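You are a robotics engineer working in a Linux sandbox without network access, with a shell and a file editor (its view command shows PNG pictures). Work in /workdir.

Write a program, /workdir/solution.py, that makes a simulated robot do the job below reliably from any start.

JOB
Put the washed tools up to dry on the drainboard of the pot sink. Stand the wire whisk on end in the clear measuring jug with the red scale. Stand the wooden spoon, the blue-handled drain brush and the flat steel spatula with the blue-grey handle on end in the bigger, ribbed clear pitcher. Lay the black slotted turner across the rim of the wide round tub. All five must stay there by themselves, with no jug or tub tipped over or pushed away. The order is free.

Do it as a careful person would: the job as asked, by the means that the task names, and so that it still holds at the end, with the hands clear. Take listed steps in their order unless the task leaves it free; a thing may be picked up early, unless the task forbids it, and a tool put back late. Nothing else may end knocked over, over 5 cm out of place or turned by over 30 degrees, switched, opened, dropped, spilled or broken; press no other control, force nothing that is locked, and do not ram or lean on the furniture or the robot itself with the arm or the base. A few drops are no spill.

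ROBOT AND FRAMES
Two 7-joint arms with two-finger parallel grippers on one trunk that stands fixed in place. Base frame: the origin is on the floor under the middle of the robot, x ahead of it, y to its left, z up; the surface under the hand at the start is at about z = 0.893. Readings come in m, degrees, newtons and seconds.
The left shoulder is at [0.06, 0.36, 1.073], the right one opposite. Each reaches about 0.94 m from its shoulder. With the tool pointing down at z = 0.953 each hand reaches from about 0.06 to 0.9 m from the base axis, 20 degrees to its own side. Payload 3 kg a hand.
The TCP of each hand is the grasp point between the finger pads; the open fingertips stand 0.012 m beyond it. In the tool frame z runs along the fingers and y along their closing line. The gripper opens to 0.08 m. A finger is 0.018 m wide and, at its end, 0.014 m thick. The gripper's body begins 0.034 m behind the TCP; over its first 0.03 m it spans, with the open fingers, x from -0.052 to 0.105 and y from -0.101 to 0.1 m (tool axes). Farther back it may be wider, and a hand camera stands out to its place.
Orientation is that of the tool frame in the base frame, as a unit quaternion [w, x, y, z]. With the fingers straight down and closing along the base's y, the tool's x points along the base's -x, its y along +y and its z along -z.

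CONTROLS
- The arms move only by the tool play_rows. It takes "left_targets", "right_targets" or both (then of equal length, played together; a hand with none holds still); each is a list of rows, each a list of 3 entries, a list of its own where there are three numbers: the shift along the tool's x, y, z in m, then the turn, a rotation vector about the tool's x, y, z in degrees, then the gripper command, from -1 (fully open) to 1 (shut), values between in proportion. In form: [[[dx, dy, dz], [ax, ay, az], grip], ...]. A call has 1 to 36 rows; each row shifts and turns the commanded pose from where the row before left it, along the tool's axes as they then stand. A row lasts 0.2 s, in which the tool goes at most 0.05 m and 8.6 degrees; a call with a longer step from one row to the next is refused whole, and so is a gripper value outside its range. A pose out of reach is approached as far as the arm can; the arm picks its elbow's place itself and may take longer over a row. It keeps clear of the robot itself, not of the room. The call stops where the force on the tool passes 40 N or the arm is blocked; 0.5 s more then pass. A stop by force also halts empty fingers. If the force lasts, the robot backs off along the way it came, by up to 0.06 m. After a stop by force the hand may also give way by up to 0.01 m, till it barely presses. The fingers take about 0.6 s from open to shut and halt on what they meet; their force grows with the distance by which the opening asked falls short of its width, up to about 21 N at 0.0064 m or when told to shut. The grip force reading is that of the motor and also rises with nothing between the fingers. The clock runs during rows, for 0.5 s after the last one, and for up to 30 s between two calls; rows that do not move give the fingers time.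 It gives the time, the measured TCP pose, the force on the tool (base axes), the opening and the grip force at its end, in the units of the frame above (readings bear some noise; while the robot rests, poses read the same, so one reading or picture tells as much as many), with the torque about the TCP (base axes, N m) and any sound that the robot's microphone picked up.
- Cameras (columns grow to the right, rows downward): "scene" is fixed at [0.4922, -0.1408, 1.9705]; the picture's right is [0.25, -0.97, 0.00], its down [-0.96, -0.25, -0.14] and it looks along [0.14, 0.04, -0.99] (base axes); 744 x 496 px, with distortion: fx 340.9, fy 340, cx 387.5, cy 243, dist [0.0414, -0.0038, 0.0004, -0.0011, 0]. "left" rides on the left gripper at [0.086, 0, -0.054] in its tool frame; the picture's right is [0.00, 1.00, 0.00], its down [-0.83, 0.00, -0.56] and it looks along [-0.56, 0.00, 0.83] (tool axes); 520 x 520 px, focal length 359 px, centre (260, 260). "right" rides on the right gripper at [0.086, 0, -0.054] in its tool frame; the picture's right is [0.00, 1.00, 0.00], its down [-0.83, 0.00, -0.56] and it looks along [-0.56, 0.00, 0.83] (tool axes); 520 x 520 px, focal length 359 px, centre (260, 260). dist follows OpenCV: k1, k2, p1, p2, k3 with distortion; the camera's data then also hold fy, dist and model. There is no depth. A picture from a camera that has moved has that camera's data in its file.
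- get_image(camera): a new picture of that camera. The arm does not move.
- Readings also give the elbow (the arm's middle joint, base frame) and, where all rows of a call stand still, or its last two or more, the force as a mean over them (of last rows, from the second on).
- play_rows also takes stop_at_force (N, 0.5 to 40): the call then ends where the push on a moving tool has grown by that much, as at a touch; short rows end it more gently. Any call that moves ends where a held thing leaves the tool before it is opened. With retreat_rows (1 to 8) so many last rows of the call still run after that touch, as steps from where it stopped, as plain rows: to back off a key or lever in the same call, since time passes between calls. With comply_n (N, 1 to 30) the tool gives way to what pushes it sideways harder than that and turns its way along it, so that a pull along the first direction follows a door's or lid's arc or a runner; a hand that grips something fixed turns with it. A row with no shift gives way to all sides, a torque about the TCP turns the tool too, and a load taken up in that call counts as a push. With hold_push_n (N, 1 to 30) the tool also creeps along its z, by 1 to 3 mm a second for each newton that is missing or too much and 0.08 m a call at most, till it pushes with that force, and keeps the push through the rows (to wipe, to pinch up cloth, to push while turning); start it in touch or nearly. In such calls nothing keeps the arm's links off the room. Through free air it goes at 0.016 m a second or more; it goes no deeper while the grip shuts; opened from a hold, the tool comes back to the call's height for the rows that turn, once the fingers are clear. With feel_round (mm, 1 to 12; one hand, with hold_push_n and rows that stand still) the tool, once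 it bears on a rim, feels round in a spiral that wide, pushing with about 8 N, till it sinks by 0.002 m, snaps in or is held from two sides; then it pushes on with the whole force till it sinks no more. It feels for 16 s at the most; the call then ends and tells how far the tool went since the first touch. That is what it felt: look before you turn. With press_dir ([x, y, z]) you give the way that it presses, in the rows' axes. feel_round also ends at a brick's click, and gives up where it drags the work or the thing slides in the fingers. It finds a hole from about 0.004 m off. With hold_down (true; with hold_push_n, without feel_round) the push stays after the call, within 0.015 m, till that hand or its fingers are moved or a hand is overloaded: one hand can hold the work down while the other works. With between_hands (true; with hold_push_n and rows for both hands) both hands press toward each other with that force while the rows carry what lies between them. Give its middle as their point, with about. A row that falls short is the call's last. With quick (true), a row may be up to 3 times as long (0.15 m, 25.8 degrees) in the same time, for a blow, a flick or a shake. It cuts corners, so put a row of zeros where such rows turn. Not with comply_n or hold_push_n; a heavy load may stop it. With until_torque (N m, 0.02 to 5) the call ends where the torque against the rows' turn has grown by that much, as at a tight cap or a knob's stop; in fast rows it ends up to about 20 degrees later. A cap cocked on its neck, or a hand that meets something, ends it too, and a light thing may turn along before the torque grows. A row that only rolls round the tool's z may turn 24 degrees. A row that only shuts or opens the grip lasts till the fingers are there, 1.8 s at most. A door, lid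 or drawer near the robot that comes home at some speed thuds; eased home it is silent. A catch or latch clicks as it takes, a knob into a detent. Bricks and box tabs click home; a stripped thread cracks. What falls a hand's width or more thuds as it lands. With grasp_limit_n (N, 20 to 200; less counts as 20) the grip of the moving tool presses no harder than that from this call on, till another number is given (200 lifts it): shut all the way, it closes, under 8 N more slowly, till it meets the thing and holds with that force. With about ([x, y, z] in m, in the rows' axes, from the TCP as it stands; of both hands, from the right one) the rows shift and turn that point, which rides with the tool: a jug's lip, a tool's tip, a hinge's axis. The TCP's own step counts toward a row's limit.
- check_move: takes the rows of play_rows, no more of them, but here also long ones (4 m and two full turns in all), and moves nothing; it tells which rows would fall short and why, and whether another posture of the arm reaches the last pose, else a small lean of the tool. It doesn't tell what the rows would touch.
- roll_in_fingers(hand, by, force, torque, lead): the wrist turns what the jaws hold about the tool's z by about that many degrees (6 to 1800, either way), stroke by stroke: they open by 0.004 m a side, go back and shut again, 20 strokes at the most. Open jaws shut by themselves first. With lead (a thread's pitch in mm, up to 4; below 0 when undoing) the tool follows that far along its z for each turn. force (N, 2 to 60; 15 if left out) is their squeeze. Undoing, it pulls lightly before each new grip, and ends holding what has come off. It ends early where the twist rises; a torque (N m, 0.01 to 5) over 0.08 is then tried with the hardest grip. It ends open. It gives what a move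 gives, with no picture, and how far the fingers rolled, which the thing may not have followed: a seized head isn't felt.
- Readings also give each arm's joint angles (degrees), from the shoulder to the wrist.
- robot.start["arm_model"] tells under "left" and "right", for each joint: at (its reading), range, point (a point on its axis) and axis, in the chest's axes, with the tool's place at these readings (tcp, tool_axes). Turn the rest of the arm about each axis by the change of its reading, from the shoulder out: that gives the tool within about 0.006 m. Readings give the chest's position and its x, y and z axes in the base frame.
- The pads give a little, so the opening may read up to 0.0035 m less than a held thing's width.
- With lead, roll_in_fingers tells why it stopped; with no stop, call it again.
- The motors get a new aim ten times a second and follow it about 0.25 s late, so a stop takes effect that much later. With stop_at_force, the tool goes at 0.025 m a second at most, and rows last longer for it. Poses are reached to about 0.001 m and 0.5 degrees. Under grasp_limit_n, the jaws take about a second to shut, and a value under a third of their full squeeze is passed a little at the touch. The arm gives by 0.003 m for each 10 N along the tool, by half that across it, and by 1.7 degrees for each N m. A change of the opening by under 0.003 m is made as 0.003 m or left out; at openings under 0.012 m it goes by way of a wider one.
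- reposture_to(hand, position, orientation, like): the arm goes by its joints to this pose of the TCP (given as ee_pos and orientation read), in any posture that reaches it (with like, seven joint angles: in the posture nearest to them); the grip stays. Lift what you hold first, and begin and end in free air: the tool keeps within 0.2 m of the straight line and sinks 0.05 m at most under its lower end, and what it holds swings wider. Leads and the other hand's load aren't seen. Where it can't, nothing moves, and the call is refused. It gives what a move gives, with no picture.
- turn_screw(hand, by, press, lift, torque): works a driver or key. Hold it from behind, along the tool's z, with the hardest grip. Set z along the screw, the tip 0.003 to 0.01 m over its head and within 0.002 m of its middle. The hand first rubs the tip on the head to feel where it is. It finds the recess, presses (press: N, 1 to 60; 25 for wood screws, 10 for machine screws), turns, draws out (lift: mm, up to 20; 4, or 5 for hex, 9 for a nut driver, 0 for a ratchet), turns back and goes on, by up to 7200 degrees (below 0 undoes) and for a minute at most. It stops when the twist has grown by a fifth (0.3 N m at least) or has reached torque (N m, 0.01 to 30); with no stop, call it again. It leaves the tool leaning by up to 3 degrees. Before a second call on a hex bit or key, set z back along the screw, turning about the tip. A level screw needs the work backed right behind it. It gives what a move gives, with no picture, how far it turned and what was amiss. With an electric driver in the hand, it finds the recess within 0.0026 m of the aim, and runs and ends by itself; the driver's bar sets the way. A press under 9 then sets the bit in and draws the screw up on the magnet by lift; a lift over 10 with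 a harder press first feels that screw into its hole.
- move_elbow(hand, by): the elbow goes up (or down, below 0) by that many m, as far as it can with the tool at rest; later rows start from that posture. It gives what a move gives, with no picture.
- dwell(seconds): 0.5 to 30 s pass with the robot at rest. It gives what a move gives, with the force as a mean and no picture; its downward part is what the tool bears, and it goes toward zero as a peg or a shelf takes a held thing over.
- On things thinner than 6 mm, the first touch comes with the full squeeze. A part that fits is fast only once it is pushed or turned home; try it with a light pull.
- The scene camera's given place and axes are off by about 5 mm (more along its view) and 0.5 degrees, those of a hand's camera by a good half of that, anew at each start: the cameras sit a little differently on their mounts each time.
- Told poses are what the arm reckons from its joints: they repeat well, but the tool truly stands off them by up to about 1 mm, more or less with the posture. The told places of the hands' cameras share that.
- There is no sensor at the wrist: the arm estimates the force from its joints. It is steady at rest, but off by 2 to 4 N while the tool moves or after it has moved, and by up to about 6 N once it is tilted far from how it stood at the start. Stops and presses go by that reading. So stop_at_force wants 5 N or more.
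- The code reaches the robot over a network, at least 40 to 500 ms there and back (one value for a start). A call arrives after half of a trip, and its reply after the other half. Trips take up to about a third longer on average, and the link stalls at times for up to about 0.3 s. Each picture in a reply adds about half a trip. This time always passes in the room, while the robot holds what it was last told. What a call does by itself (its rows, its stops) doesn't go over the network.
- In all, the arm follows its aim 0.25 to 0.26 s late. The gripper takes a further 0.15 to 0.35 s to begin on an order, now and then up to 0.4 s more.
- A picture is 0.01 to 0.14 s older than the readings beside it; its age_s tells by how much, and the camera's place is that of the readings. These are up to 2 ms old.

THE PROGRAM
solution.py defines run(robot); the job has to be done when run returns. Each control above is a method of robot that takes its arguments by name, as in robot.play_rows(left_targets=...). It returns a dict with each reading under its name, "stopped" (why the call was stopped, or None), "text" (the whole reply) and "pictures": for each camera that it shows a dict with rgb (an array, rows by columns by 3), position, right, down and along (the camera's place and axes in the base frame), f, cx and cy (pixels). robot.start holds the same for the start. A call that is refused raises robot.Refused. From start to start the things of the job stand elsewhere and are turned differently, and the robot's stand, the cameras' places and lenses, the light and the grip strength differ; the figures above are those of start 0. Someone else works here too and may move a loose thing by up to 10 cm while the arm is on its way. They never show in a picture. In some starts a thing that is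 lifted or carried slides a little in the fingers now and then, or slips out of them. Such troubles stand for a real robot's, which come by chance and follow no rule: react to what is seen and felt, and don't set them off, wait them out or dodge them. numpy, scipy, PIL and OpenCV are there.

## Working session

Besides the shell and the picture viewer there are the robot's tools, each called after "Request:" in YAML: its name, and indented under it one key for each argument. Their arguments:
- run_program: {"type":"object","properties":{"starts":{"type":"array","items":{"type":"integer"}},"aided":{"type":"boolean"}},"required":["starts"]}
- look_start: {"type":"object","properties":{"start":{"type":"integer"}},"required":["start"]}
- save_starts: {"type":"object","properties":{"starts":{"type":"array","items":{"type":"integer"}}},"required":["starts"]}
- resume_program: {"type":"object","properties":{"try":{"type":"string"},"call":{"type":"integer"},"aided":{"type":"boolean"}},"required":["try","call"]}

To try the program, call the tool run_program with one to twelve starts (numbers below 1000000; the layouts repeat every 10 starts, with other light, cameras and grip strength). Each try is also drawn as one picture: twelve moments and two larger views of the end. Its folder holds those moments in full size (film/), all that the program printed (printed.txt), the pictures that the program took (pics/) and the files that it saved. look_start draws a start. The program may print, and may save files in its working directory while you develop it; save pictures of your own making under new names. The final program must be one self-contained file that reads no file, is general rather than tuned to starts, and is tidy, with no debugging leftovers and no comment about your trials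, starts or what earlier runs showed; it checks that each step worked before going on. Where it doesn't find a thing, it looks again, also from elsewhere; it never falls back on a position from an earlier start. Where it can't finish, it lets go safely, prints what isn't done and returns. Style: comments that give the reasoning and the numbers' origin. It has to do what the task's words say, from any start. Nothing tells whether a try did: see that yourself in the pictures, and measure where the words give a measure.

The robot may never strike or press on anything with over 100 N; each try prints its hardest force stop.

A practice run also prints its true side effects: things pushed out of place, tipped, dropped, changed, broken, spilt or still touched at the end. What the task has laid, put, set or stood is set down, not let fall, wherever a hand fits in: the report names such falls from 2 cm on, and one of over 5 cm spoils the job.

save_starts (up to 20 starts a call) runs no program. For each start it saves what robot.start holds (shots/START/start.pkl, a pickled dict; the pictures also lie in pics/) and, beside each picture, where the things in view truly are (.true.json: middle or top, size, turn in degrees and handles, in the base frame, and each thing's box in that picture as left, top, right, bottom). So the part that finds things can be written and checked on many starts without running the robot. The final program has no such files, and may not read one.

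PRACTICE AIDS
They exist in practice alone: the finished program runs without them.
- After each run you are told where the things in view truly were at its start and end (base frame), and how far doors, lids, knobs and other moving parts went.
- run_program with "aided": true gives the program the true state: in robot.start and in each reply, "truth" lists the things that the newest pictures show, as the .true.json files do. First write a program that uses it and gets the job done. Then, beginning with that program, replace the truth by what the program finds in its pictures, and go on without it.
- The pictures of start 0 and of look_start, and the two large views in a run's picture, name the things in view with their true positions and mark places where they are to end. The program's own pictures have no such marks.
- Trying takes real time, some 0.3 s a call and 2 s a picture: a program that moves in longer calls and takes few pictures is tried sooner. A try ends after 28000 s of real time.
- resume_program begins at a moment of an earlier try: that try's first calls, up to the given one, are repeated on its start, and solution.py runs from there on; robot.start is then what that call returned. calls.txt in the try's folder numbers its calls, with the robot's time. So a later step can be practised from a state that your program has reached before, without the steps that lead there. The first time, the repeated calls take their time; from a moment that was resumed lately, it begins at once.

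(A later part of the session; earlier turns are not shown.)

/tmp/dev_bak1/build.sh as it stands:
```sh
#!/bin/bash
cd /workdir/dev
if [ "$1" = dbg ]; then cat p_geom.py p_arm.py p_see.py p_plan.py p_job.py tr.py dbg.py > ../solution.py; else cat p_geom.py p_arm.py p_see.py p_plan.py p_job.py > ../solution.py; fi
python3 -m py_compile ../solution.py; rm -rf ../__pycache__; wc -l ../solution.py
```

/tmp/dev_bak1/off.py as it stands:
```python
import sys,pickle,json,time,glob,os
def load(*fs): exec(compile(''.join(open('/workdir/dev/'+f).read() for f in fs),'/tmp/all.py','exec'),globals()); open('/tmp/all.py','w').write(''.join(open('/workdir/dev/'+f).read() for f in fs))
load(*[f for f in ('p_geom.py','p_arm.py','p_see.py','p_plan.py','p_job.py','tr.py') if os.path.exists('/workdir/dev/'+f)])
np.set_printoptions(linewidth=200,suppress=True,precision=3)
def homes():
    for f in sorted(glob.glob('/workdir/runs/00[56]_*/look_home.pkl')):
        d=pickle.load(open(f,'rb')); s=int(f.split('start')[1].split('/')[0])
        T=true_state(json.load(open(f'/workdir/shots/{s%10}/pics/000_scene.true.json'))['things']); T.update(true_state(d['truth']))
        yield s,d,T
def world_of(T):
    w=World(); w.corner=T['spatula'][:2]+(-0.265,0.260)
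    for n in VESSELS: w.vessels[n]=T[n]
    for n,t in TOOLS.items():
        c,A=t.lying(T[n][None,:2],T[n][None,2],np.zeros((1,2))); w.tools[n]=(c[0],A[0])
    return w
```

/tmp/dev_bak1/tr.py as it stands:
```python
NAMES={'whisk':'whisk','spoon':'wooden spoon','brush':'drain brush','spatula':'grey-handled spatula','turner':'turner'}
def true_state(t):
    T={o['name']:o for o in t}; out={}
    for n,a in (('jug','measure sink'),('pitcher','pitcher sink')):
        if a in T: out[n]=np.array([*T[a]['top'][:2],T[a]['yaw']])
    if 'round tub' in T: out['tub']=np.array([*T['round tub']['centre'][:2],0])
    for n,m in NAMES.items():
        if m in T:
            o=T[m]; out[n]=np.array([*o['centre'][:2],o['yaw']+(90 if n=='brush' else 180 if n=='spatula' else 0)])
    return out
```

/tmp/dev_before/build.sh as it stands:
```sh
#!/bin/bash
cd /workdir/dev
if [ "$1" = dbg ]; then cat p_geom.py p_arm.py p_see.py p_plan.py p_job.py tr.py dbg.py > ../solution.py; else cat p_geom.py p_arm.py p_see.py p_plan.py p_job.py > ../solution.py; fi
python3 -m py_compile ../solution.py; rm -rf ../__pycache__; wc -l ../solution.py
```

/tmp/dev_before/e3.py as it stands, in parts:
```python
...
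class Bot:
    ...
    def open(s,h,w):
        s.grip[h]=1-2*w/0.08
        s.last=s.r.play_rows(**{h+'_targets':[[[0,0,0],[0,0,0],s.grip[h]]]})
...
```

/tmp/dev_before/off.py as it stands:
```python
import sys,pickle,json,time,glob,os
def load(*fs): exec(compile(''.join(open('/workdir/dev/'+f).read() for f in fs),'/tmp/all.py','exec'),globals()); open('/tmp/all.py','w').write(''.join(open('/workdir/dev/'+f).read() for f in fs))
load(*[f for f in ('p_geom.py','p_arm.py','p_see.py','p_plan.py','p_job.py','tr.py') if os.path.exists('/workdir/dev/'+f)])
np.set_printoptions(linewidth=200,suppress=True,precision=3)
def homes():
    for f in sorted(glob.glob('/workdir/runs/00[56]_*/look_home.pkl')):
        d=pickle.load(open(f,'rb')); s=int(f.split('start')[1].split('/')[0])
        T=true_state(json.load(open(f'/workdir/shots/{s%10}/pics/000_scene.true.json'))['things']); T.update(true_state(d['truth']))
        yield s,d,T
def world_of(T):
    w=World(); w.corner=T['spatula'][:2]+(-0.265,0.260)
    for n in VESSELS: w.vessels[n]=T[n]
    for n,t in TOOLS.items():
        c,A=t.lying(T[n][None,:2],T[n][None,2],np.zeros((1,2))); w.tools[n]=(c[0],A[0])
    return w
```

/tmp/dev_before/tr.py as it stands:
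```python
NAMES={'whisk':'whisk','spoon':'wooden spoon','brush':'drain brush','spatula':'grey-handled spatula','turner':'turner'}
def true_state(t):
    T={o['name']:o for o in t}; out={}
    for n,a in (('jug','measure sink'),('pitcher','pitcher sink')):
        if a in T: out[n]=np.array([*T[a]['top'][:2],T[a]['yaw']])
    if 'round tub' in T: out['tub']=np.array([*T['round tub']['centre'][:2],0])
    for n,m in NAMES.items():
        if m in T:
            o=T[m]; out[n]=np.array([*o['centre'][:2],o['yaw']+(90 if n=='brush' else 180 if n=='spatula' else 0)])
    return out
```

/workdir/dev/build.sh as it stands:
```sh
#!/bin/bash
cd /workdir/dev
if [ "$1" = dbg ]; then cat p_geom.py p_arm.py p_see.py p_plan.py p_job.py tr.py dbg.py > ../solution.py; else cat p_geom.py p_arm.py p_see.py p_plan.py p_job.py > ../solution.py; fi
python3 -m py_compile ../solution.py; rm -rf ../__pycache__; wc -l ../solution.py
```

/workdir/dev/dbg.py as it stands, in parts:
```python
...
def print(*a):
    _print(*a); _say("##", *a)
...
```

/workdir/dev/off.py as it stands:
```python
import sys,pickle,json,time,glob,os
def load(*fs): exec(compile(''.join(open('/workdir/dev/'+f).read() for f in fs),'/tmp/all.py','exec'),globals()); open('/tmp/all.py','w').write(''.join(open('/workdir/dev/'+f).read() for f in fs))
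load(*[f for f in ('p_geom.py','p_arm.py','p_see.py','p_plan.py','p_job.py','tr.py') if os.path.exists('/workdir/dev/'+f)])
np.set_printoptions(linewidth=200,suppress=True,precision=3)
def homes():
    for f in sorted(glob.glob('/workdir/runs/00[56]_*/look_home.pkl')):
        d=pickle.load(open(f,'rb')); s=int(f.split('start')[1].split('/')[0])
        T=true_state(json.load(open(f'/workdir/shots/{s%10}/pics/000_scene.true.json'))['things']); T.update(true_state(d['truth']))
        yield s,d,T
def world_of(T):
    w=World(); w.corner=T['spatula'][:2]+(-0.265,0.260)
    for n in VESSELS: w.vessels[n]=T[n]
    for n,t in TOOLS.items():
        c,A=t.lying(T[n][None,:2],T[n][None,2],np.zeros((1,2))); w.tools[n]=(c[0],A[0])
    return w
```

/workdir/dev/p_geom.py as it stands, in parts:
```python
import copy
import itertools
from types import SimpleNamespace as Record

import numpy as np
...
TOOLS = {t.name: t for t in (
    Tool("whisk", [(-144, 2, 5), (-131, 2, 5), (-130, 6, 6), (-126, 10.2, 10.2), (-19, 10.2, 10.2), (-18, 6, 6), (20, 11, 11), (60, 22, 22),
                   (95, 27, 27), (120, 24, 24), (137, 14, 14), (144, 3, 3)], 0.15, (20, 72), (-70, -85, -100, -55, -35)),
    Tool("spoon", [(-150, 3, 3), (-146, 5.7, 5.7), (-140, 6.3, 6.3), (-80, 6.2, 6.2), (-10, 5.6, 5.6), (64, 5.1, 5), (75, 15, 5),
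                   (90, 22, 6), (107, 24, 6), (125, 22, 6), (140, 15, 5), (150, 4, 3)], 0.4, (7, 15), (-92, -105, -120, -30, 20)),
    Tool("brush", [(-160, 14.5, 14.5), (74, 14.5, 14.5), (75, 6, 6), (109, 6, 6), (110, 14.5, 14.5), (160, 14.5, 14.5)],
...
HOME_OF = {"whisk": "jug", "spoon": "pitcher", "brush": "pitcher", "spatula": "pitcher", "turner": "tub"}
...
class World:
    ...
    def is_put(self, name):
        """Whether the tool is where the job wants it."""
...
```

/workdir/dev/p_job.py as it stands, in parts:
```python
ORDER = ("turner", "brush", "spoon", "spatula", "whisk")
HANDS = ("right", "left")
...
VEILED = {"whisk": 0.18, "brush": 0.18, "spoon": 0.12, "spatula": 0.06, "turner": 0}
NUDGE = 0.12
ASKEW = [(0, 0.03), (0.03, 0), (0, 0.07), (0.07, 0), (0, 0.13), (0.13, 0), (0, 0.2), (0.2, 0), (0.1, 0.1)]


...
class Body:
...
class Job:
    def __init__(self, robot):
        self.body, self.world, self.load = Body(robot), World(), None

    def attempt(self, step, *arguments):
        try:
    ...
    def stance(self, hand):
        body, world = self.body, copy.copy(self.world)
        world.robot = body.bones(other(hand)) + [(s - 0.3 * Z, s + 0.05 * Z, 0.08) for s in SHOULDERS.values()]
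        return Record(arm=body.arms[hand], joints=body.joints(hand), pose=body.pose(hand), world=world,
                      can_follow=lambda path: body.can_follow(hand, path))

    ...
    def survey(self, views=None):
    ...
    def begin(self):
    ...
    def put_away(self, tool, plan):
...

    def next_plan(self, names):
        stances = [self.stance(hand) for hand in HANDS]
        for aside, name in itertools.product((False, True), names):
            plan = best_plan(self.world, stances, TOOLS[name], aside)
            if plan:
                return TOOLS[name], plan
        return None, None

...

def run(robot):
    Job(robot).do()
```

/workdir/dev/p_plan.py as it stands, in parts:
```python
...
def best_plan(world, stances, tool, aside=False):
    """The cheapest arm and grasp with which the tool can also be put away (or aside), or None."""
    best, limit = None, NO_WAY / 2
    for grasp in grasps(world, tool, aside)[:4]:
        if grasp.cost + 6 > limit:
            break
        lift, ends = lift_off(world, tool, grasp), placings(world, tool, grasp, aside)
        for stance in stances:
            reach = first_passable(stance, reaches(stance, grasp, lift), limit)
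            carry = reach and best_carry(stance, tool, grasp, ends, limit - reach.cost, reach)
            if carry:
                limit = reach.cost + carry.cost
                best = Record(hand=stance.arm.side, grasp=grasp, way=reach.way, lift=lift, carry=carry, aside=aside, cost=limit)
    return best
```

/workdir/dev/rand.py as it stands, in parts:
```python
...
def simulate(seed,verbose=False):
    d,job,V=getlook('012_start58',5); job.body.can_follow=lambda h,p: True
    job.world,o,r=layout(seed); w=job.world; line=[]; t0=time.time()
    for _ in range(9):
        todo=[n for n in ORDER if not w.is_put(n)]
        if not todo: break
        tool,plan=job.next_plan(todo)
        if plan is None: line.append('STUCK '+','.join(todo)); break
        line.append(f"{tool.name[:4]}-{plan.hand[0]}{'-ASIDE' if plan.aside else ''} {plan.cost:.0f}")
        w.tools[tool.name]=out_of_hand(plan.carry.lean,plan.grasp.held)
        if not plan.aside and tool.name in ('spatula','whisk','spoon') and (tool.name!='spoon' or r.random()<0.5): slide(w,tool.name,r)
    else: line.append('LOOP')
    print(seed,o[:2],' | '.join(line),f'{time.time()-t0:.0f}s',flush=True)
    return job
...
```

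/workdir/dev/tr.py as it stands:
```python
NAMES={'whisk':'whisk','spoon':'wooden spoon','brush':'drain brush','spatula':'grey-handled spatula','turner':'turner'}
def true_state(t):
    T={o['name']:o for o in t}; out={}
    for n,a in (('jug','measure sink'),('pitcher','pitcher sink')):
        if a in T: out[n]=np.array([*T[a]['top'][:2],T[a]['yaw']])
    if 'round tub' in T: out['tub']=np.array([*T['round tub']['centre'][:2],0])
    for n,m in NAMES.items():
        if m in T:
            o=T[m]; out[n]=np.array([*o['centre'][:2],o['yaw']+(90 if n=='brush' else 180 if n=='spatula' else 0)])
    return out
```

```bash
cd /workdir; export OMP_NUM_THREADS=1 OPENBLAS_NUM_THREADS=1; python3 - <<'E'
def rep(a,b):
    global s
    assert s.count(a)==1,(a,s.count(a)); s=s.replace(a,b)
p='/workdir/dev/p_job.py'; s=open(p).read()
a=s.index('    def next_plan'); b=s.index('def run(robot)')
s=s[:a]+'''    def next_plan(self):
        world, stances = self.world, [self.stance(hand) for hand in HANDS]
        for name in ORDER:
            if name not in world.tools or HOME_OF[name] not in world.vessels or world.is_put(name) or self.goes[name] >= 6:
                continue
            plan = best_plan(world, stances, TOOLS[name])
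            if (plan is None or plan.cost > EASY and plan.grasp.cost > 1) and self.asides[name] < 2:
                plan = best_plan(world, stances, TOOLS[name], aside=True) or plan
            if plan:
                self.goes[name] += 1
                self.asides[name] += plan.aside
                return plan
        return None

    def do(self):
        self.begin()
        for plan in iter(self.next_plan, None):
            self.put_away(plan.tool, plan)
            self.survey()
        left = [n for n in ORDER if not self.world.is_put(n)]
        print("Not done: " + ", ".join(left) if left else "All five tools are put up to dry.")


'''+s[b:]
rep('''        self.body, self.world, self.load = Body(robot), World(), None
''','''        self.body, self.world, self.load = Body(robot), World(), None
        self.goes, self.asides = Counter(), Counter()
''')
rep('NUDGE = 0.12\n','NUDGE = 0.12\nEASY = 11\n')
open(p,'w').write(s)
p='/workdir/dev/p_plan.py'; s=open(p).read()
rep('best = Record(hand=stance','best = Record(tool=tool, hand=stance')
open(p,'w').write(s)
p='/workdir/dev/p_geom.py'; s=open(p).read()
rep('import itertools\n','import itertools\nfrom collections import Counter\n')
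open(p,'w').write(s)
p='/workdir/dev/rand.py'; s=open(p).read()
rep('tool,plan=job.next_plan(todo)','plan=job.next_plan(); tool=plan and plan.tool')
rep('range(9)','range(14)')
open(p,'w').write(s)
E
(timeout 560 python3 dev/rand.py $(seq 0 39) > /tmp/a.txt & timeout 560 python3 dev/rand.py $(seq 40 79) > /tmp/b.txt; wait); cat /tmp/a.txt /tmp/b.txt | wc -l; cat /tmp/a.txt /tmp/b.txt | grep -E "ASIDE|STUCK|LOOP| [1-4][0-9] "
```

```text
80
0 [0.1 0. ] turn-l 2 | brus-l-ASIDE 1 | brus-r 2 | spoo-l-ASIDE 3 | spoo-r 5 | spat-r 3 | whis-r 5 14s
1 [0.05 0.  ] turn-l 3 | brus-l 3 | spoo-l-ASIDE 3 | spoo-r 5 | spat-l 2 | whis-r 5 8s
6 [0.05 0.  ] turn-l 2 | brus-r 3 | spoo-l 9 | spat-r 3 | whis-r 22 10s
7 [0.1 0. ] turn-l 2 | brus-l 15 | spoo-r 6 | spat-r 33 | whis-r 4 14s
9 [0.05 0.05] turn-l 1 | brus-r 3 | spoo-r 5 | spat-l 2 | whis-l 22 8s
10 [0.1  0.05] turn-l 1 | brus-l 2 | spoo-l-ASIDE 2 | spoo-r 5 | spat-l 5 | whis-l 8 9s
13 [0.1  0.05] turn-l 1 | brus-l 6 | spoo-l 6 | spat-r 14 | whis-r 3 6s
14 [0.   0.05] turn-l 2 | brus-r 6 | spoo-r 6 | spat-l 20 | whis-r 5 12s
15 [0.1  0.05] turn-l 8 | brus-l 3 | spoo-l 5 | spat-l-ASIDE 2 | spat-l 3 | whis-r 3 9s
16 [0.05 0.  ] turn-l 1 | brus-r 3 | spoo-r-ASIDE 3 | spoo-r 4 | spat-l 2 | whis-r 5 8s
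20 [ 0.1  -0.05] turn-l 2 | brus-r 3 | spoo-r 5 | spat-r 20 | whis-r 4 14s
24 [ 0.05 -0.05] turn-r 1 | brus-r 4 | spoo-r 6 | spat-r 12 | whis-r 3 13s
25 [ 0.05 -0.05] turn-l 2 | brus-l 2 | spoo-l 6 | spat-l 3 | whis-r 11 13s
26 [0.1 0. ] turn-l 1 | brus-r 3 | spoo-r 5 | spat-l 12 | whis-r 3 11s
31 [0.05 0.05] turn-l 1 | brus-l 2 | spoo-r-ASIDE 2 | spoo-r 5 | spat-l 2 | whis-r 3 8s
33 [0.1 0. ] turn-l 2 | brus-r-ASIDE 2 | brus-r 3 | spoo-r 7 | spat-r 4 | whis-r 3 13s
34 [ 0.   -0.05] turn-l 1 | brus-l 2 | spoo-r-ASIDE 2 | spoo-r 4 | spat-l 25 | whis-l 9 18s
36 [ 0.05 -0.05] turn-l 1 | brus-r 4 | spoo-l-ASIDE 2 | spoo-l 5 | spat-r 3 | whis-r 4 8s
43 [0.05 0.  ] turn-l 2 | brus-r-ASIDE 2 | brus-r 3 | spoo-r 6 | spat-l 4 | whis-r 3 12s
58 [ 0.05 -0.05] turn-l 1 | brus-l 4 | spoo-r 9 | spat-r-ASIDE 1 | spat-r 5 | whis-r 11 21s
60 [ 0.   -0.05] turn-l 1 | brus-l 3 | spoo-r 5 | spat-l 15 | whis-l 4 12s
71 [ 0.1  -0.05] turn-l 12 | brus-r 2 | spoo-r 5 | spat-r 3 | whis-r 3 10s
72 [0.1  0.05] turn-l 1 | brus-r 6 | spoo-l 8 | spat-l 11 | whis-r 3 13s
73 [0.1 0. ] turn-l 1 | brus-l-ASIDE 2 | brus-r 5 | spoo-r 6 | spat-l 6 | whis-l-ASIDE 2 | whis-r 3 16s
```

```bash
cd /workdir; dev/build.sh dbg
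```

```text
1407 ../solution.py
```

Request:
run_program:
  starts: [60,61,62,63,64,65,66,67,68,69]
  aided: true

```text
start 60: the program ran to its end; ended at 419 s after 188 calls; force stops 0; side effects: none; picture: runs/013_start60/film.png
truly, at the start (base frame, m): whisk middle [0.48, -0.26, 0.92], turned 0.0 degrees; measure sink top [0.7, -0.299, 0.897], turned 93.0 degrees; wooden spoon middle [0.481, 0.166, 0.901], turned -174.0 degrees; pitcher sink top [0.86, -0.261, 0.897], turned -6.0 degrees; drain brush middle [0.52, 0.09, 0.908], turned -90.0 degrees; grey-handled spatula middle [0.567, -0.01, 0.898], turned 0.0 degrees; turner middle [0.52, -0.12, 0.903], turned 0.0 degrees; round tub middle [0.83, 0.1, 0.947], turned -90.0 degrees; measuring jug middle [0.699, -0.273, 0.961], turned 93.0 degrees; pitcher middle [0.892, -0.264, 0.977], turned -6.0 degrees
truly, at the end (base frame, m): whisk middle [0.735, -0.315, 1.027], turned 155.0 degrees; measure sink top [0.704, -0.305, 0.897], turned 100.0 degrees; wooden spoon middle [0.896, -0.233, 1.038], turned -162.0 degrees; drain brush middle [0.903, -0.254, 1.058], turned 112.0 degrees; grey-handled spatula middle [0.875, -0.309, 1.053], turned -46.0 degrees; turner middle [0.827, 0.103, 1.008], turned -50.0 degrees; round tub middle [0.83, 0.1, 0.947], turned -90.0 degrees
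Taking the turner with the left hand.
Taking the brush with the right hand.
Taking the spoon with the right hand.
Taking the spatula with the right hand.
Taking the whisk with the right hand.
All five tools are put up to dry.

start 61: the program ran to its end; ended at 431 s after 192 calls; force stops 0; side effects: none; picture: runs/013_start61/film.png
truly, at the start (base frame, m): whisk middle [0.393, -0.14, 0.92], turned 173.0 degrees; measure sink top [0.65, -0.15, 0.897], turned 0.0 degrees; wooden spoon middle [0.378, 0.279, 0.901], turned 5.0 degrees; pitcher sink top [0.77, -0.01, 0.897], turned -90.0 degrees; drain brush middle [0.42, 0.19, 0.908], turned -90.0 degrees; grey-handled spatula middle [0.467, 0.09, 0.898], turned 0.0 degrees; turner middle [0.42, -0.02, 0.903], turned 0.0 degrees; round tub middle [0.73, 0.2, 0.947], turned -90.0 degrees; measuring jug middle [0.676, -0.15, 0.961], turned 0.0 degrees; pitcher middle [0.77, -0.042, 0.977], turned -90.0 degrees
truly, at the end (base frame, m): whisk middle [0.681, -0.16, 1.026], turned 162.0 degrees; measure sink top [0.649, -0.15, 0.897], turned 0.0 degrees; wooden spoon middle [0.806, -0.024, 1.03], turned -161.0 degrees; drain brush middle [0.739, -0.029, 1.046], turned 110.0 degrees; grey-handled spatula middle [0.816, 0.013, 1.054], turned -9.0 degrees; turner middle [0.727, 0.198, 1.008], turned 71.0 degrees; round tub middle [0.73, 0.2, 0.947], turned -90.0 degrees; left swing spout middle [0.694, -0.812, 1.261], turned to 0.0 degrees (shut -15.0, open 110.0)
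truly, parts that move: left swing spout turns from -15 (shut) to 110 (open) degrees: 0 at the start, 0 to 0 on the way, 0 at the end
Taking the turner with the left hand.
Taking the brush with the left hand.
Taking the spoon with the right hand.
Taking the spatula with the right hand.
Taking the whisk with the left hand.
All five tools are put up to dry.

start 62: the program ran to its end; ended at 406 s after 212 calls; force stops 0; side effects: none; picture: runs/013_start62/film.png
truly, at the start (base frame, m): whisk middle [0.519, -0.242, 0.92], turned 3.0 degrees; measure sink top [0.75, -0.25, 0.897], turned 0.0 degrees; wooden spoon middle [0.52, 0.18, 0.901], turned 0.0 degrees; pitcher sink top [0.87, -0.11, 0.897], turned -90.0 degrees; drain brush middle [0.52, 0.09, 0.908], turned -90.0 degrees; grey-handled spatula middle [0.567, -0.01, 0.898], turned 0.0 degrees; turner middle [0.52, -0.12, 0.903], turned 0.0 degrees; round tub middle [0.83, 0.1, 0.947], turned -90.0 degrees; measuring jug middle [0.776, -0.25, 0.961], turned 0.0 degrees; pitcher middle [0.87, -0.142, 0.977], turned -90.0 degrees
truly, at the end (base frame, m): whisk middle [0.776, -0.269, 1.027], turned 141.0 degrees; measure sink top [0.75, -0.25, 0.897], turned 0.0 degrees; wooden spoon middle [0.903, -0.105, 1.027], turned 168.0 degrees; pitcher sink top [0.87, -0.108, 0.897], turned -91.0 degrees; drain brush middle [0.861, -0.148, 1.052], turned 130.0 degrees; grey-handled spatula middle [0.885, -0.061, 1.053], turned 49.0 degrees; turner middle [0.826, 0.1, 1.008], turned -40.0 degrees; round tub middle [0.83, 0.1, 0.947], turned -90.0 degrees
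Taking the turner with the left hand.
Taking the brush with the right hand.
Taking the spoon with the left hand.
Hitch: the tool or its place has shifted
Taking the spatula with the right hand.
Hitch: the tool or its place has shifted
Taking the whisk with the right hand.
All five tools are put up to dry.

start 63: the program ran to its end; ended at 468 s after 249 calls; force stops 0; side effects: none; picture: runs/013_start63/film.png
truly, at the start (base frame, m): whisk middle [0.438, -0.293, 0.92], turned 18.0 degrees; measure sink top [0.7, -0.25, 0.897], turned 0.0 degrees; wooden spoon middle [0.438, 0.157, 0.901], turned -2.0 degrees; pitcher sink top [0.82, -0.11, 0.897], turned -90.0 degrees; drain brush middle [0.47, 0.09, 0.908], turned -90.0 degrees; grey-handled spatula middle [0.517, -0.01, 0.898], turned 0.0 degrees; turner middle [0.521, -0.112, 0.903], turned 175.0 degrees; round tub middle [0.78, 0.1, 0.947], turned -90.0 degrees; measuring jug middle [0.726, -0.25, 0.961], turned 0.0 degrees; pitcher middle [0.82, -0.142, 0.977], turned -90.0 degrees
truly, at the end (base frame, m): whisk middle [0.696, -0.283, 1.026], turned 78.0 degrees; measure sink top [0.7, -0.25, 0.897], turned 1.0 degrees; wooden spoon middle [0.84, -0.074, 1.033], turned -135.0 degrees; pitcher sink top [0.82, -0.11, 0.897], turned -90.0 degrees; drain brush middle [0.861, -0.095, 1.058], turned 113.0 degrees; grey-handled spatula middle [0.828, -0.06, 1.051], turned 70.0 degrees; turner middle [0.778, 0.106, 1.009], turned 70.0 degrees; round tub middle [0.78, 0.1, 0.947], turned -90.0 degrees
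Taking the turner with the left hand.
Taking the brush with the right hand.
Something has been moved; planning anew.
Taking the spoon with the left hand.
Hitch: the tool or its place has shifted
Taking the spatula with the right hand.
Hitch: the tool or its place has shifted
Hitch: the tool or its place has shifted
Hitch: the tool or its place has shifted
Hitch: the tool or its place has shifted
Taking the whisk with the left hand.
All five tools are put up to dry.

start 64: the program ran to its end; ended at 441 s after 190 calls; force stops 0; side effects: none; picture: runs/013_start64/film.png
truly, at the start (base frame, m): whisk middle [0.48, -0.16, 0.92], turned 0.0 degrees; measure sink top [0.75, -0.15, 0.897], turned 0.0 degrees; wooden spoon middle [0.52, 0.28, 0.901], turned 0.0 degrees; pitcher sink top [0.87, -0.01, 0.897], turned -90.0 degrees; drain brush middle [0.517, 0.215, 0.908], turned -88.0 degrees; grey-handled spatula middle [0.567, 0.09, 0.898], turned 0.0 degrees; turner middle [0.544, -0.034, 0.903], turned -178.0 degrees; round tub middle [0.875, 0.2, 0.947], turned 1.0 degrees; measuring jug middle [0.776, -0.15, 0.961], turned 0.0 degrees; pitcher middle [0.87, -0.042, 0.977], turned -90.0 degrees
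truly, at the end (base frame, m): whisk middle [0.776, -0.169, 1.026], turned 145.0 degrees; measure sink top [0.749, -0.15, 0.897], turned 0.0 degrees; wooden spoon middle [0.913, -0.031, 1.042], turned 169.0 degrees; pitcher sink top [0.87, -0.01, 0.897], turned -90.0 degrees; drain brush middle [0.888, 0.006, 1.057], turned 115.0 degrees; grey-handled spatula middle [0.85, 0.041, 1.065], turned 19.0 degrees; turner middle [0.848, 0.196, 1.008], turned -50.0 degrees; round tub middle [0.875, 0.2, 0.947], turned 1.0 degrees
Taking the turner with the left hand.
Taking the brush with the left hand.
Taking the spoon with the right hand.
Taking the spatula with the left hand.
Taking the whisk with the right hand.
All five tools are put up to dry.

start 65: the program ran to its end; ended at 399 s after 192 calls; force stops 0; side effects: none; picture: runs/013_start65/film.png
truly, at the start (base frame, m): whisk middle [0.379, -0.159, 0.92], turned 180.0 degrees; measure sink top [0.65, -0.2, 0.897], turned 0.0 degrees; wooden spoon middle [0.42, 0.23, 0.901], turned 0.0 degrees; drain brush middle [0.42, 0.14, 0.908], turned -90.0 degrees; grey-handled spatula middle [0.467, 0.04, 0.898], turned 0.0 degrees; turner middle [0.471, -0.048, 0.903], turned 179.0 degrees; round tub middle [0.73, 0.15, 0.947], turned -90.0 degrees; measuring jug middle [0.676, -0.2, 0.961], turned 0.0 degrees; pitcher middle [0.77, -0.092, 0.977], turned -90.0 degrees
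truly, at the end (base frame, m): whisk middle [0.681, -0.197, 1.027], turned -167.0 degrees; measure sink top [0.65, -0.2, 0.897], turned 1.0 degrees; wooden spoon middle [0.802, -0.036, 1.028], turned -173.0 degrees; pitcher sink top [0.773, -0.059, 0.897], turned -91.0 degrees; drain brush middle [0.804, -0.057, 1.057], turned 121.0 degrees; grey-handled spatula middle [0.774, -0.009, 1.049], turned 87.0 degrees; turner middle [0.724, 0.153, 1.009], turned 150.0 degrees; round tub middle [0.73, 0.15, 0.947], turned -90.0 degrees
Taking the turner with the left hand.
Taking the brush with the left hand.
Taking the spoon with the right hand.
Taking the spatula with the left hand.
Taking the whisk with the left hand.
All five tools are put up to dry.

start 66: the program ran to its end; ended at 413 s after 211 calls; force stops 0; side effects: none; picture: runs/013_start66/film.png
truly, at the start (base frame, m): whisk middle [0.44, -0.187, 0.92], turned -180.0 degrees; measure sink top [0.7, -0.2, 0.897], turned 0.0 degrees; wooden spoon middle [0.484, 0.226, 0.901], turned -179.0 degrees; pitcher sink top [0.82, -0.06, 0.897], turned -90.0 degrees; drain brush middle [0.47, 0.14, 0.908], turned -90.0 degrees; grey-handled spatula middle [0.517, 0.04, 0.898], turned 0.0 degrees; turner middle [0.47, -0.07, 0.903], turned 0.0 degrees; round tub middle [0.78, 0.15, 0.947], turned -90.0 degrees; measuring jug middle [0.726, -0.2, 0.961], turned 0.0 degrees; pitcher middle [0.82, -0.092, 0.977], turned -90.0 degrees
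truly, at the end (base frame, m): whisk middle [0.727, -0.183, 1.026], turned -148.0 degrees; measure sink top [0.699, -0.2, 0.897], turned 0.0 degrees; wooden spoon middle [0.791, -0.018, 1.042], turned -39.0 degrees; drain brush middle [0.852, -0.041, 1.057], turned 96.0 degrees; grey-handled spatula middle [0.766, -0.05, 1.056], turned -26.0 degrees; turner middle [0.78, 0.151, 1.008], turned 70.0 degrees; round tub middle [0.78, 0.15, 0.947], turned -90.0 degrees
Taking the turner with the left hand.
Taking the brush with the left hand.
Hitch: it slipped out of the fingers
Taking the brush with the left hand.
Taking the spoon with the right hand.
Taking the spatula with the left hand.
Taking the whisk with the left hand.
All five tools are put up to dry.

start 67: the program ran to its end; ended at 454 s after 214 calls; force stops 0; side effects: none; picture: runs/013_start67/film.png
truly, at the start (base frame, m): whisk middle [0.43, -0.21, 0.92], turned 0.0 degrees; measure sink top [0.7, -0.2, 0.897], turned 0.0 degrees; wooden spoon middle [0.47, 0.23, 0.901], turned 0.0 degrees; pitcher sink top [0.82, -0.06, 0.897], turned -90.0 degrees; drain brush middle [0.47, 0.14, 0.908], turned -90.0 degrees; grey-handled spatula middle [0.517, 0.04, 0.898], turned 0.0 degrees; turner middle [0.44, -0.063, 0.903], turned -173.0 degrees; round tub middle [0.78, 0.15, 0.947], turned -90.0 degrees; measuring jug middle [0.726, -0.2, 0.961], turned 0.0 degrees; pitcher middle [0.82, -0.092, 0.977], turned -90.0 degrees
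truly, at the end (base frame, m): whisk middle [0.707, -0.23, 1.027], turned 101.0 degrees; measure sink top [0.7, -0.199, 0.897], turned 0.0 degrees; wooden spoon middle [0.863, -0.082, 1.042], turned 163.0 degrees; pitcher sink top [0.821, -0.059, 0.897], turned -90.0 degrees; drain brush middle [0.848, -0.043, 1.057], turned 99.0 degrees; grey-handled spatula middle [0.838, -0.012, 1.05], turned 66.0 degrees; turner middle [0.776, 0.149, 1.008], turned 70.0 degrees; round tub middle [0.78, 0.15, 0.947], turned -90.0 degrees
Taking the turner with the left hand.
Hitch: it slipped out of the fingers
Taking the turner with the left hand.
Taking the brush with the left hand.
Taking the spoon with the right hand.
Taking the spatula with the left hand.
Taking the whisk with the left hand.
All five tools are put up to dry.

start 68: the program ran to its end; ended at 477 s after 200 calls; force stops 0; side effects: none; picture: runs/013_start68/film.png
truly, at the start (base frame, m): whisk middle [0.373, -0.237, 0.92], turned -4.0 degrees; measure sink top [0.65, -0.2, 0.897], turned 0.0 degrees; wooden spoon middle [0.42, 0.23, 0.901], turned 0.0 degrees; pitcher sink top [0.77, -0.06, 0.897], turned -90.0 degrees; drain brush middle [0.42, 0.14, 0.908], turned -90.0 degrees; grey-handled spatula middle [0.467, 0.04, 0.898], turned 0.0 degrees; turner middle [0.444, -0.067, 0.903], turned -8.0 degrees; round tub middle [0.73, 0.15, 0.947], turned -90.0 degrees; measuring jug middle [0.676, -0.2, 0.961], turned 0.0 degrees; pitcher middle [0.77, -0.092, 0.977], turned -90.0 degrees
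truly, at the end (base frame, m): whisk middle [0.658, -0.23, 1.027], turned 103.0 degrees; measure sink top [0.649, -0.2, 0.897], turned 1.0 degrees; wooden spoon middle [0.818, -0.062, 1.04], turned -160.0 degrees; pitcher sink top [0.77, -0.06, 0.897], turned -90.0 degrees; drain brush middle [0.799, -0.043, 1.057], turned 114.0 degrees; grey-handled spatula middle [0.779, -0.011, 1.05], turned 78.0 degrees; turner middle [0.729, 0.153, 1.009], turned 70.0 degrees; round tub middle [0.73, 0.15, 0.947], turned -90.0 degrees
Taking the turner with the left hand.
Taking the brush with the left hand.
Something has been moved; planning anew.
Taking the spoon with the right hand.
Taking the spatula with the left hand.
Taking the whisk with the left hand.
All five tools are put up to dry.

start 69: the program ran to its end; ended at 397 s after 195 calls; force stops 0; side effects: none; picture: runs/013_start69/film.png
truly, at the start (base frame, m): whisk middle [0.38, -0.21, 0.92], turned 0.0 degrees; measure sink top [0.618, -0.181, 0.897], turned -88.0 degrees; wooden spoon middle [0.42, 0.23, 0.901], turned 0.0 degrees; pitcher sink top [0.77, -0.06, 0.897], turned -90.0 degrees; drain brush middle [0.42, 0.14, 0.908], turned -90.0 degrees; grey-handled spatula middle [0.467, 0.04, 0.898], turned 0.0 degrees; turner middle [0.42, -0.07, 0.903], turned 0.0 degrees; round tub middle [0.73, 0.15, 0.947], turned -90.0 degrees; measuring jug middle [0.619, -0.207, 0.961], turned -88.0 degrees; pitcher middle [0.77, -0.092, 0.977], turned -90.0 degrees
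truly, at the end (base frame, m): whisk middle [0.618, -0.213, 1.027], turned 90.0 degrees; measure sink top [0.618, -0.181, 0.897], turned -87.0 degrees; wooden spoon middle [0.813, -0.086, 1.043], turned 163.0 degrees; pitcher sink top [0.771, -0.059, 0.897], turned -91.0 degrees; drain brush middle [0.814, -0.051, 1.058], turned 114.0 degrees; grey-handled spatula middle [0.785, -0.011, 1.05], turned 71.0 degrees; turner middle [0.728, 0.148, 1.008], turned 70.0 degrees; round tub middle [0.73, 0.15, 0.947], turned -90.0 degrees
Taking the turner with the left hand.
Taking the brush with the left hand.
Taking the spoon with the right hand.
Taking the spatula with the left hand.
Taking the whisk with the left hand.
All five tools are put up to dry.
```

```bash
cd /workdir; grep -n -A60 "Taking the spoon" runs/013_start63/log.txt | cut -c1-230 | head -64
```

```text
52:## Taking the spoon with the left hand.
53-  same: tub 0.48/0.48, jug 0.78/0.78, pitcher 0.60/0.60, spoon 0.81/0.81, spatula 0.68/0.68, turner 0.65/0.65, whisk 0.59/0.59
54--- look 11 t=206.0 cpu=75
55-  same: spoon 0.74/0.75, tub 0.47/0.51, jug 0.91/0.91, pitcher 0.61/0.62, spatula 0.69/0.69, whisk 0.62/0.62
56--- look 12 t=228.6 cpu=78
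57-  held 0.72/0.85 x [-0.1 -1.8  0.1  1.6  0.2] CHANGED c [ 0.672 -0.119  1.242] lean 0 to 77 err [ 1. -0. -0.]
58-  carry cost 3.9 head 3 tip 0 entry [-20.  -4.] foot [-10.  13.] lean 12 to 123 z 1.1380
59-  same: tub 0.48/0.51, jug 0.67/0.69, pitcher 0.64/0.65, spatula 0.68/0.69, whisk 0.52/0.52
60--- look 13 t=236.3 cpu=82
61-  held 0.80/0.83 x [-0.4  0.7  0.9  1.5  0.3] same c [ 0.802 -0.112  1.24 ] lean 0 to 170 err [-1. -1.  0.]
62-  spatula 0.50/0.66 True True put=True c [ 0.844 -0.12   1.067] lean 17 to 43 err [ 327. -110.  169.]
63-## Hitch: the tool or its place has shifted
64-  same: tub 0.43/0.43, jug 0.97/0.97, pitcher 0.42/0.45, whisk 0.54/0.54
65--- look 14 t=242.0 cpu=86
66-  held 0.86/0.87 x [ 0.1 -0.3  0.   1.   0.2] same c [ 0.673 -0.119  1.239] lean 0 to -87 err [ 1. -0.  0.]
67-  carry cost 1.8 head 3 tip 0 entry [-16.   8.] foot [-23.  -6.] lean 21 to 63 z 1.1380
68-  same: tub 0.49/0.52, jug 0.70/0.71, pitcher 0.63/0.63, whisk 0.49/0.50
69--- look 15 t=249.4 cpu=91
70-  held 0.83/0.84 x [-0.4  0.5  1.   0.5  0.2] same c [ 0.806 -0.1    1.241] lean 0 to 143 err [ 0. -2. -0.]
71-  stop: stopped in row 12 (left hand): the force on the tool changed by as muc ([0.7954, -0.0994, 1.1364], [-0.5, -1.6, 0.5])
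72-  same: tub 0.42/0.42, jug 0.90/0.91, pitcher 0.40/0.44, whisk 0.53/0.53
73--- look 16 t=280.5 cpu=94
74-  spoon 0.68/0.76 True True put=True c [ 0.824 -0.061  1.041] lean 20 to 65 err [1. 4. 2.]
75-  spatula 0.27/0.68 True True put=False c [ 0.518 -0.008  0.898] lean 89 to 0 err [1. 2. 0.]
76-  plan spatula right aside=False total 3.5 grasp 0.0 open 0.055 held [-66.   0.   8.] cost 3.2 head -12 tip 0 entry [-32.   8.] foot [-34.  -0.] lean 17 to 78 z 1.1410 checks 23/0
77-## Taking the spatula with the right hand.
78-  same: tub 0.49/0.50, jug 0.79/0.79, pitcher 0.54/0.58, brush 0.77/0.76, turner 0.66/0.63, whisk 0.60/0.60
79--- look 17 t=297.1 cpu=101
80-  same: spatula 0.49/0.51, tub 0.54/0.55, jug 0.72/0.73, pitcher 0.59/0.62, whisk 0.50/0.52
81--- look 18 t=314.7 cpu=105
82-  held 1.05/1.13 x [ 0.3  0.7  0.6 -0.1 -0.1] same c [ 0.663 -0.074  1.266] lean 0 to 63 err [ 1.  0. -0.]
83-  carry cost 2.8 head -12 tip 0 entry [-32.   8.] foot [-34.  -0.] lean 17 to 78 z 1.1410
84-  same: tub 0.51/0.52, jug 0.66/0.67, pitcher 0.60/0.64, whisk 0.47/0.47
85--- look 19 t=322.0 cpu=109
86-  held 1.12/1.25 x [-0.1 -0.3  0.5 -0.8 -0.1] CHANGED c [ 0.791 -0.101  1.267] lean 0 to 113 err [1. 0. 0.]
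87-  pitcher 0.42/0.53 True True at [  0.848  -0.141 241.646] err [ 28. -31.]
88-## Hitch: the tool or its place has shifted
89-  same: tub 0.51/0.55, jug 0.45/0.48, whisk 0.43/0.43
90--- look 20 t=326.8 cpu=112
91-  held 1.13/1.15 x [ 0.2 -0.2  0.2 -0.6 -0. ] same c [ 0.662 -0.073  1.267] lean 0 to -56 err [ 0. -1. -1.]
92-  pitcher 0.19/0.64 True True at [  0.818  -0.111 274.562] err [-2. -1.]
93-  carry cost 2.8 head -12 tip 0 entry [-32.   8.] foot [-34.  -1.] lean 18 to 78 z 1.1407
94-  same: tub 0.50/0.52, jug 0.69/0.71, whisk 0.46/0.47
95--- look 21 t=334.3 cpu=116
96-  held 1.26/1.29 x [-0.   6.3  0.  -0.3 -0.2] same c [ 0.786 -0.103  1.267] lean 0 to -156 err [ 1. -0.  1.]
97-  pitcher 0.51/0.63 True True at [  0.845  -0.147 333.528] err [ 25. -37.]
98-## Hitch: the tool or its place has shifted
99-  same: tub 0.52/0.57, jug 0.41/0.45, whisk 0.43/0.44
100--- look 22 t=339.4 cpu=119
101-  held 1.11/1.15 x [ 0.1  1.5  0.2 -0.3 -0. ] same c [ 0.659 -0.076  1.267] lean 0 to 54 err [ 0. -0.  0.]
102-  pitcher 0.27/0.63 True True at [  0.818  -0.112 273.557] err [-2. -2.]
103-  carry cost 2.8 head -12 tip 0 entry [-32.   8.] foot [-34.  -1.] lean 18 to 78 z 1.1407
104-  same: tub 0.51/0.53, jug 0.69/0.70, whisk 0.47/0.47
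105--- look 23 t=346.5 cpu=124
106-  held 1.19/1.24 x [ 0.3  9.3  0.5 -0.2  0. ] same c [ 0.785 -0.105  1.268] lean 0 to 26 err [ 0. -1.  2.]
107-  pitcher 0.51/0.62 True True at [  0.845  -0.147 333.626] err [ 25. -37.]
108-## Hitch: the tool or its place has shifted
109-  same: tub 0.51/0.56, jug 0.42/0.45, whisk 0.44/0.44
110--- look 24 t=351.5 cpu=127
111-  held 1.03/1.13 x [ 0.2  0.9 -0.1 -0.1  0. ] CHANGED c [ 0.659 -0.076  1.265] lean 0 to 110 err [ 1. -0. -0.]
112-  pitcher 0.26/0.64 True True at [  0.817  -0.113 275.631] err [-3. -3.]
```

```bash
cd /workdir; grep -A16 "plan whisk" runs/013_start60/log.txt | cut -c1-230; echo; sed -n '10,12p;18,30p' runs/013_start64/log.txt | cut -c1-230; echo; grep -E "look|held|carry|stop|Hitch|put=True" runs/013_start61/log.txt | cut -c1-200 | sed -n '8,42p'
```

```text
  plan whisk right aside=False total 3.6 grasp 0.1 open 0.050 held [-70.  -0.   0.] cost 2.2 head -25 tip 0 entry [0. 0.] foot [-15.   7.] lean 24 to -25 z 1.1120 checks 23/0
## Taking the whisk with the right hand.
  same: tub 0.55/0.56, jug 0.70/0.70, pitcher 0.62/0.67, brush 0.83/0.83, spoon 0.72/0.76, turner 0.60/0.60, whisk 0.60/0.60
-- look 18 t=358.6 cpu=100
  same: whisk 0.50/0.50, tub 0.56/0.57, jug 0.68/0.69, pitcher 0.60/0.64
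-- look 19 t=383.1 cpu=103
  held 0.18/0.31 x [-0.4 -1.4  0.7 -0.3  0.8] CHANGED c [ 0.586 -0.246  1.202] lean 1 to 2 err [ 7. -1.  5.]
  carry cost 1.7 head -25 tip 0 entry [ 0. -0.] foot [-15.   7.] lean 24 to -25 z 1.1107
  same: tub 0.56/0.56, jug 0.62/0.64, pitcher 0.65/0.68
-- look 20 t=389.6 cpu=106
  held 0.20/0.34 x [ 1.1 -0.6 -2.3  0.1  0.5] CHANGED c [ 0.703 -0.3    1.203] lean 1 to 162 err [ 5. -1.  6.]
  stop: stopped in row 7 (right hand): the force on the tool changed by as muc ([0.7045, -0.3016, 1.1149], [-2.0, -2.6, 1.5])
  same: tub 0.56/0.56, jug 0.41/0.45, pitcher 0.61/0.65
-- look 21 t=418.2 cpu=107
  jug 0.50/0.61 True True at [  0.709  -0.307 105.771] err [ 5. -2.]
  whisk 0.51/0.66 True True put=True c [ 0.743 -0.319  1.026] lean 28 to -27 err [ 8. -4. -1.]
## All five tools are put up to dry.

  tub 0.00/0.56 True True at [0.873 0.2   2.453] err [-2. -0.]
  jug 0.00/0.80 True True at [ 0.752 -0.151 -0.674] err [ 2. -1.]
  pitcher 0.00/0.64 True True at [  0.872  -0.01  269.512] err [ 2. -0.]
  plan turner left aside=False total 3.4 grasp 0.0 open 0.049 held [-62.  -0.   3.] cost 3.1 head 130 tip 0 entry [  82. -129.] foot [  82. -129.] lean 90 to 130 z 1.0145 checks 3/0
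## Taking the turner with the left hand.
-- look 2 t=42.0 cpu=24
  same: turner 0.55/0.56, tub 0.59/0.59, jug 0.90/0.90, pitcher 0.71/0.71, brush 0.64/0.63, spatula 0.58/0.59, spoon 0.70/0.71, whisk 0.60/0.61
-- look 3 t=63.1 cpu=28
  held 0.47/0.73 x [-0.   1.4 -0.8 -0.1  0.3] CHANGED c [0.851 0.196 1.072] lean 89 to 131 err [ 2. -0.  2.]
  carry cost 3.9 head -80 tip 0 entry [  82. -129.] foot [  82. -129.] lean 90 to 130 z 1.0130
  same: tub 0.58/0.63, jug 0.88/0.88, pitcher 0.74/0.75, brush 0.72/0.70, spatula 0.69/0.69, spoon 0.69/0.70, whisk 0.64/0.64
-- look 4 t=71.8 cpu=32
  held 0.74/0.76 x [ 0.1 -0.3 -0.   0.4  0.2] same c [0.849 0.196 1.071] lean 90 to 130 err [ 1. -1.  2.]
  stop: stopped in row 12 (left hand): the force on the tool changed by as muc ([0.8091, 0.2448, 1.0121], [-1.2, -0.2, 0.4])
  same: tub 0.59/0.62, jug 0.89/0.89, pitcher 0.74/0.75, brush 0.72/0.70, spatula 0.69/0.69, spoon 0.68/0.69, whisk 0.64/0.64
-- look 5 t=96.9 cpu=36

  held 0.46/0.70 x [ 0.2  0.3 -0.8 -0.6 -0.2] CHANGED c [0.73  0.199 1.071] lean 90 to -110 err [ 2. -0.  2.]
  stop: stopped in row 11 (left hand): the force on the tool changed by as muc ([0.7074, 0.1388, 1.0135], [0.7, 1.3, 2.9])
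-- look 5 t=94.2 cpu=35
  turner 0.59/0.64 True True put=True c [0.727 0.192 1.011] lean 90 to -110 err [-0. -6.  3.]
  plan brush left aside=False total 3.2 grasp 0.0 open 0.059 held [-80.   0.  -0.] cost 1.4 head 26 tip 0 entry [-12.   0.] foot [26.  4.] lean 6 to 11 z 1.1380 checks 10/0
-- look 6 t=111.3 cpu=42
-- look 7 t=137.7 cpu=46
  held 0.47/1.00 x [ 4.1 -1.9  1.8 -1.3  0.1] CHANGED c [ 0.651 -0.067  1.252] lean 4 to -155 err [1. 0. 4.]
  carry cost 0.5 head 26 tip 0 entry [-12.  -0.] foot [26.  4.] lean 6 to 11 z 1.1360
-- look 8 t=147.5 cpu=51
  held 0.87/1.00 x [-0.1  0.6 -0.1 -1.3  0.1] CHANGED c [ 0.76  -0.014  1.249] lean 0 to 168 err [ 1. -0.  3.]
  stop: stopped in row 9 (left hand): the force on the tool changed by as much ([0.7581, -0.0138, 1.1388], [-1.4, 2.9, 3.1])
-- look 9 t=182.1 cpu=55
  brush 0.72/0.86 True True put=True c [ 0.812 -0.004  1.056] lean 7 to 26 err [-1. -2. -2.]
  plan spoon right aside=False total 7.2 grasp 0.9 open 0.032 held [-92.  -0.  11.] cost 5.3 head 56 tip 0 entry [-12. -20.] foot [  2. -21.] lean 11 to -64 z 1.1400 checks 14/0
-- look 10 t=200.8 cpu=62
-- look 11 t=226.4 cpu=65
  held 0.78/0.88 x [-0.5 -3.3  0.2 -1.2  0.3] same c [ 0.687 -0.14   1.239] lean 1 to 4 err [ 0.  1. -3.]
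  carry cost 4.8 head 56 tip 0 entry [-12. -20.] foot [  2. -21.] lean 11 to -64 z 1.1398
-- look 12 t=235.5 cpu=69
  held 0.79/0.98 x [-0.8 -2.3  1.6 -1.9  0.2] CHANGED c [ 0.761 -0.034  1.243] lean 1 to 55 err [2. 0. 1.]
  stop: stopped in row 12 (right hand): the force on the tool changed by as mu ([0.7529, -0.0453, 1.1359], [2.5, -4.6, 4.6])
-- look 13 t=272.1 cpu=72
  brush 0.22/0.61 True True put=True c [ 0.739 -0.029  1.043] lean 27 to -157 err [ 1. -2. -3.]
  spoon 0.22/0.82 True True put=True c [ 0.806 -0.023  1.029] lean 29 to 18 err [ 1. -1.  1.]
  plan spatula right aside=False total 7.3 grasp 0.0 open 0.055 held [-66.  -0.   8.] cost 7.0 head -34 tip 15 entry [-24.  24.] foot [-30.  19.] lean 18 to 41 z 1.1410 checks 21/0
-- look 14 t=293.6 cpu=80
-- look 15 t=313.4 cpu=83
  held 0.60/1.00 x [-0.5  4.4  0.7 -0.2  0. ] CHANGED c [0.607 0.107 1.258] lean 14 to 145 err [ 2. -1. -4.]
  carry cost 7.0 head -34 tip 15 entry [-24.  24.] foot [-30.  19.] lean 18 to 41 z 1.1448
-- look 16 t=321.2 cpu=86
  held 1.01/1.07 x [ 0.3 -1.8  0.4  0.2  0. ] same c [0.714 0.033 1.262] lean 15 to 147 err [ 2. -0. -4.]
  stop: stopped in row 14 (right hand): the force on the tool changed by as mu ([0.7418, 0.0154, 1.1398], [3.1, -3.0, 4.4])
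-- look 17 t=354.1 cpu=88
  spatula 0.04/0.76 True True put=True c [0.816 0.011 1.056] lean 31 to 14 err [ 0. -2.  2.]
```

```bash
cd /workdir; export OMP_NUM_THREADS=1; python3 dev/show.py 013_start63:21 013_start63:13
```

```text
(no output)
```

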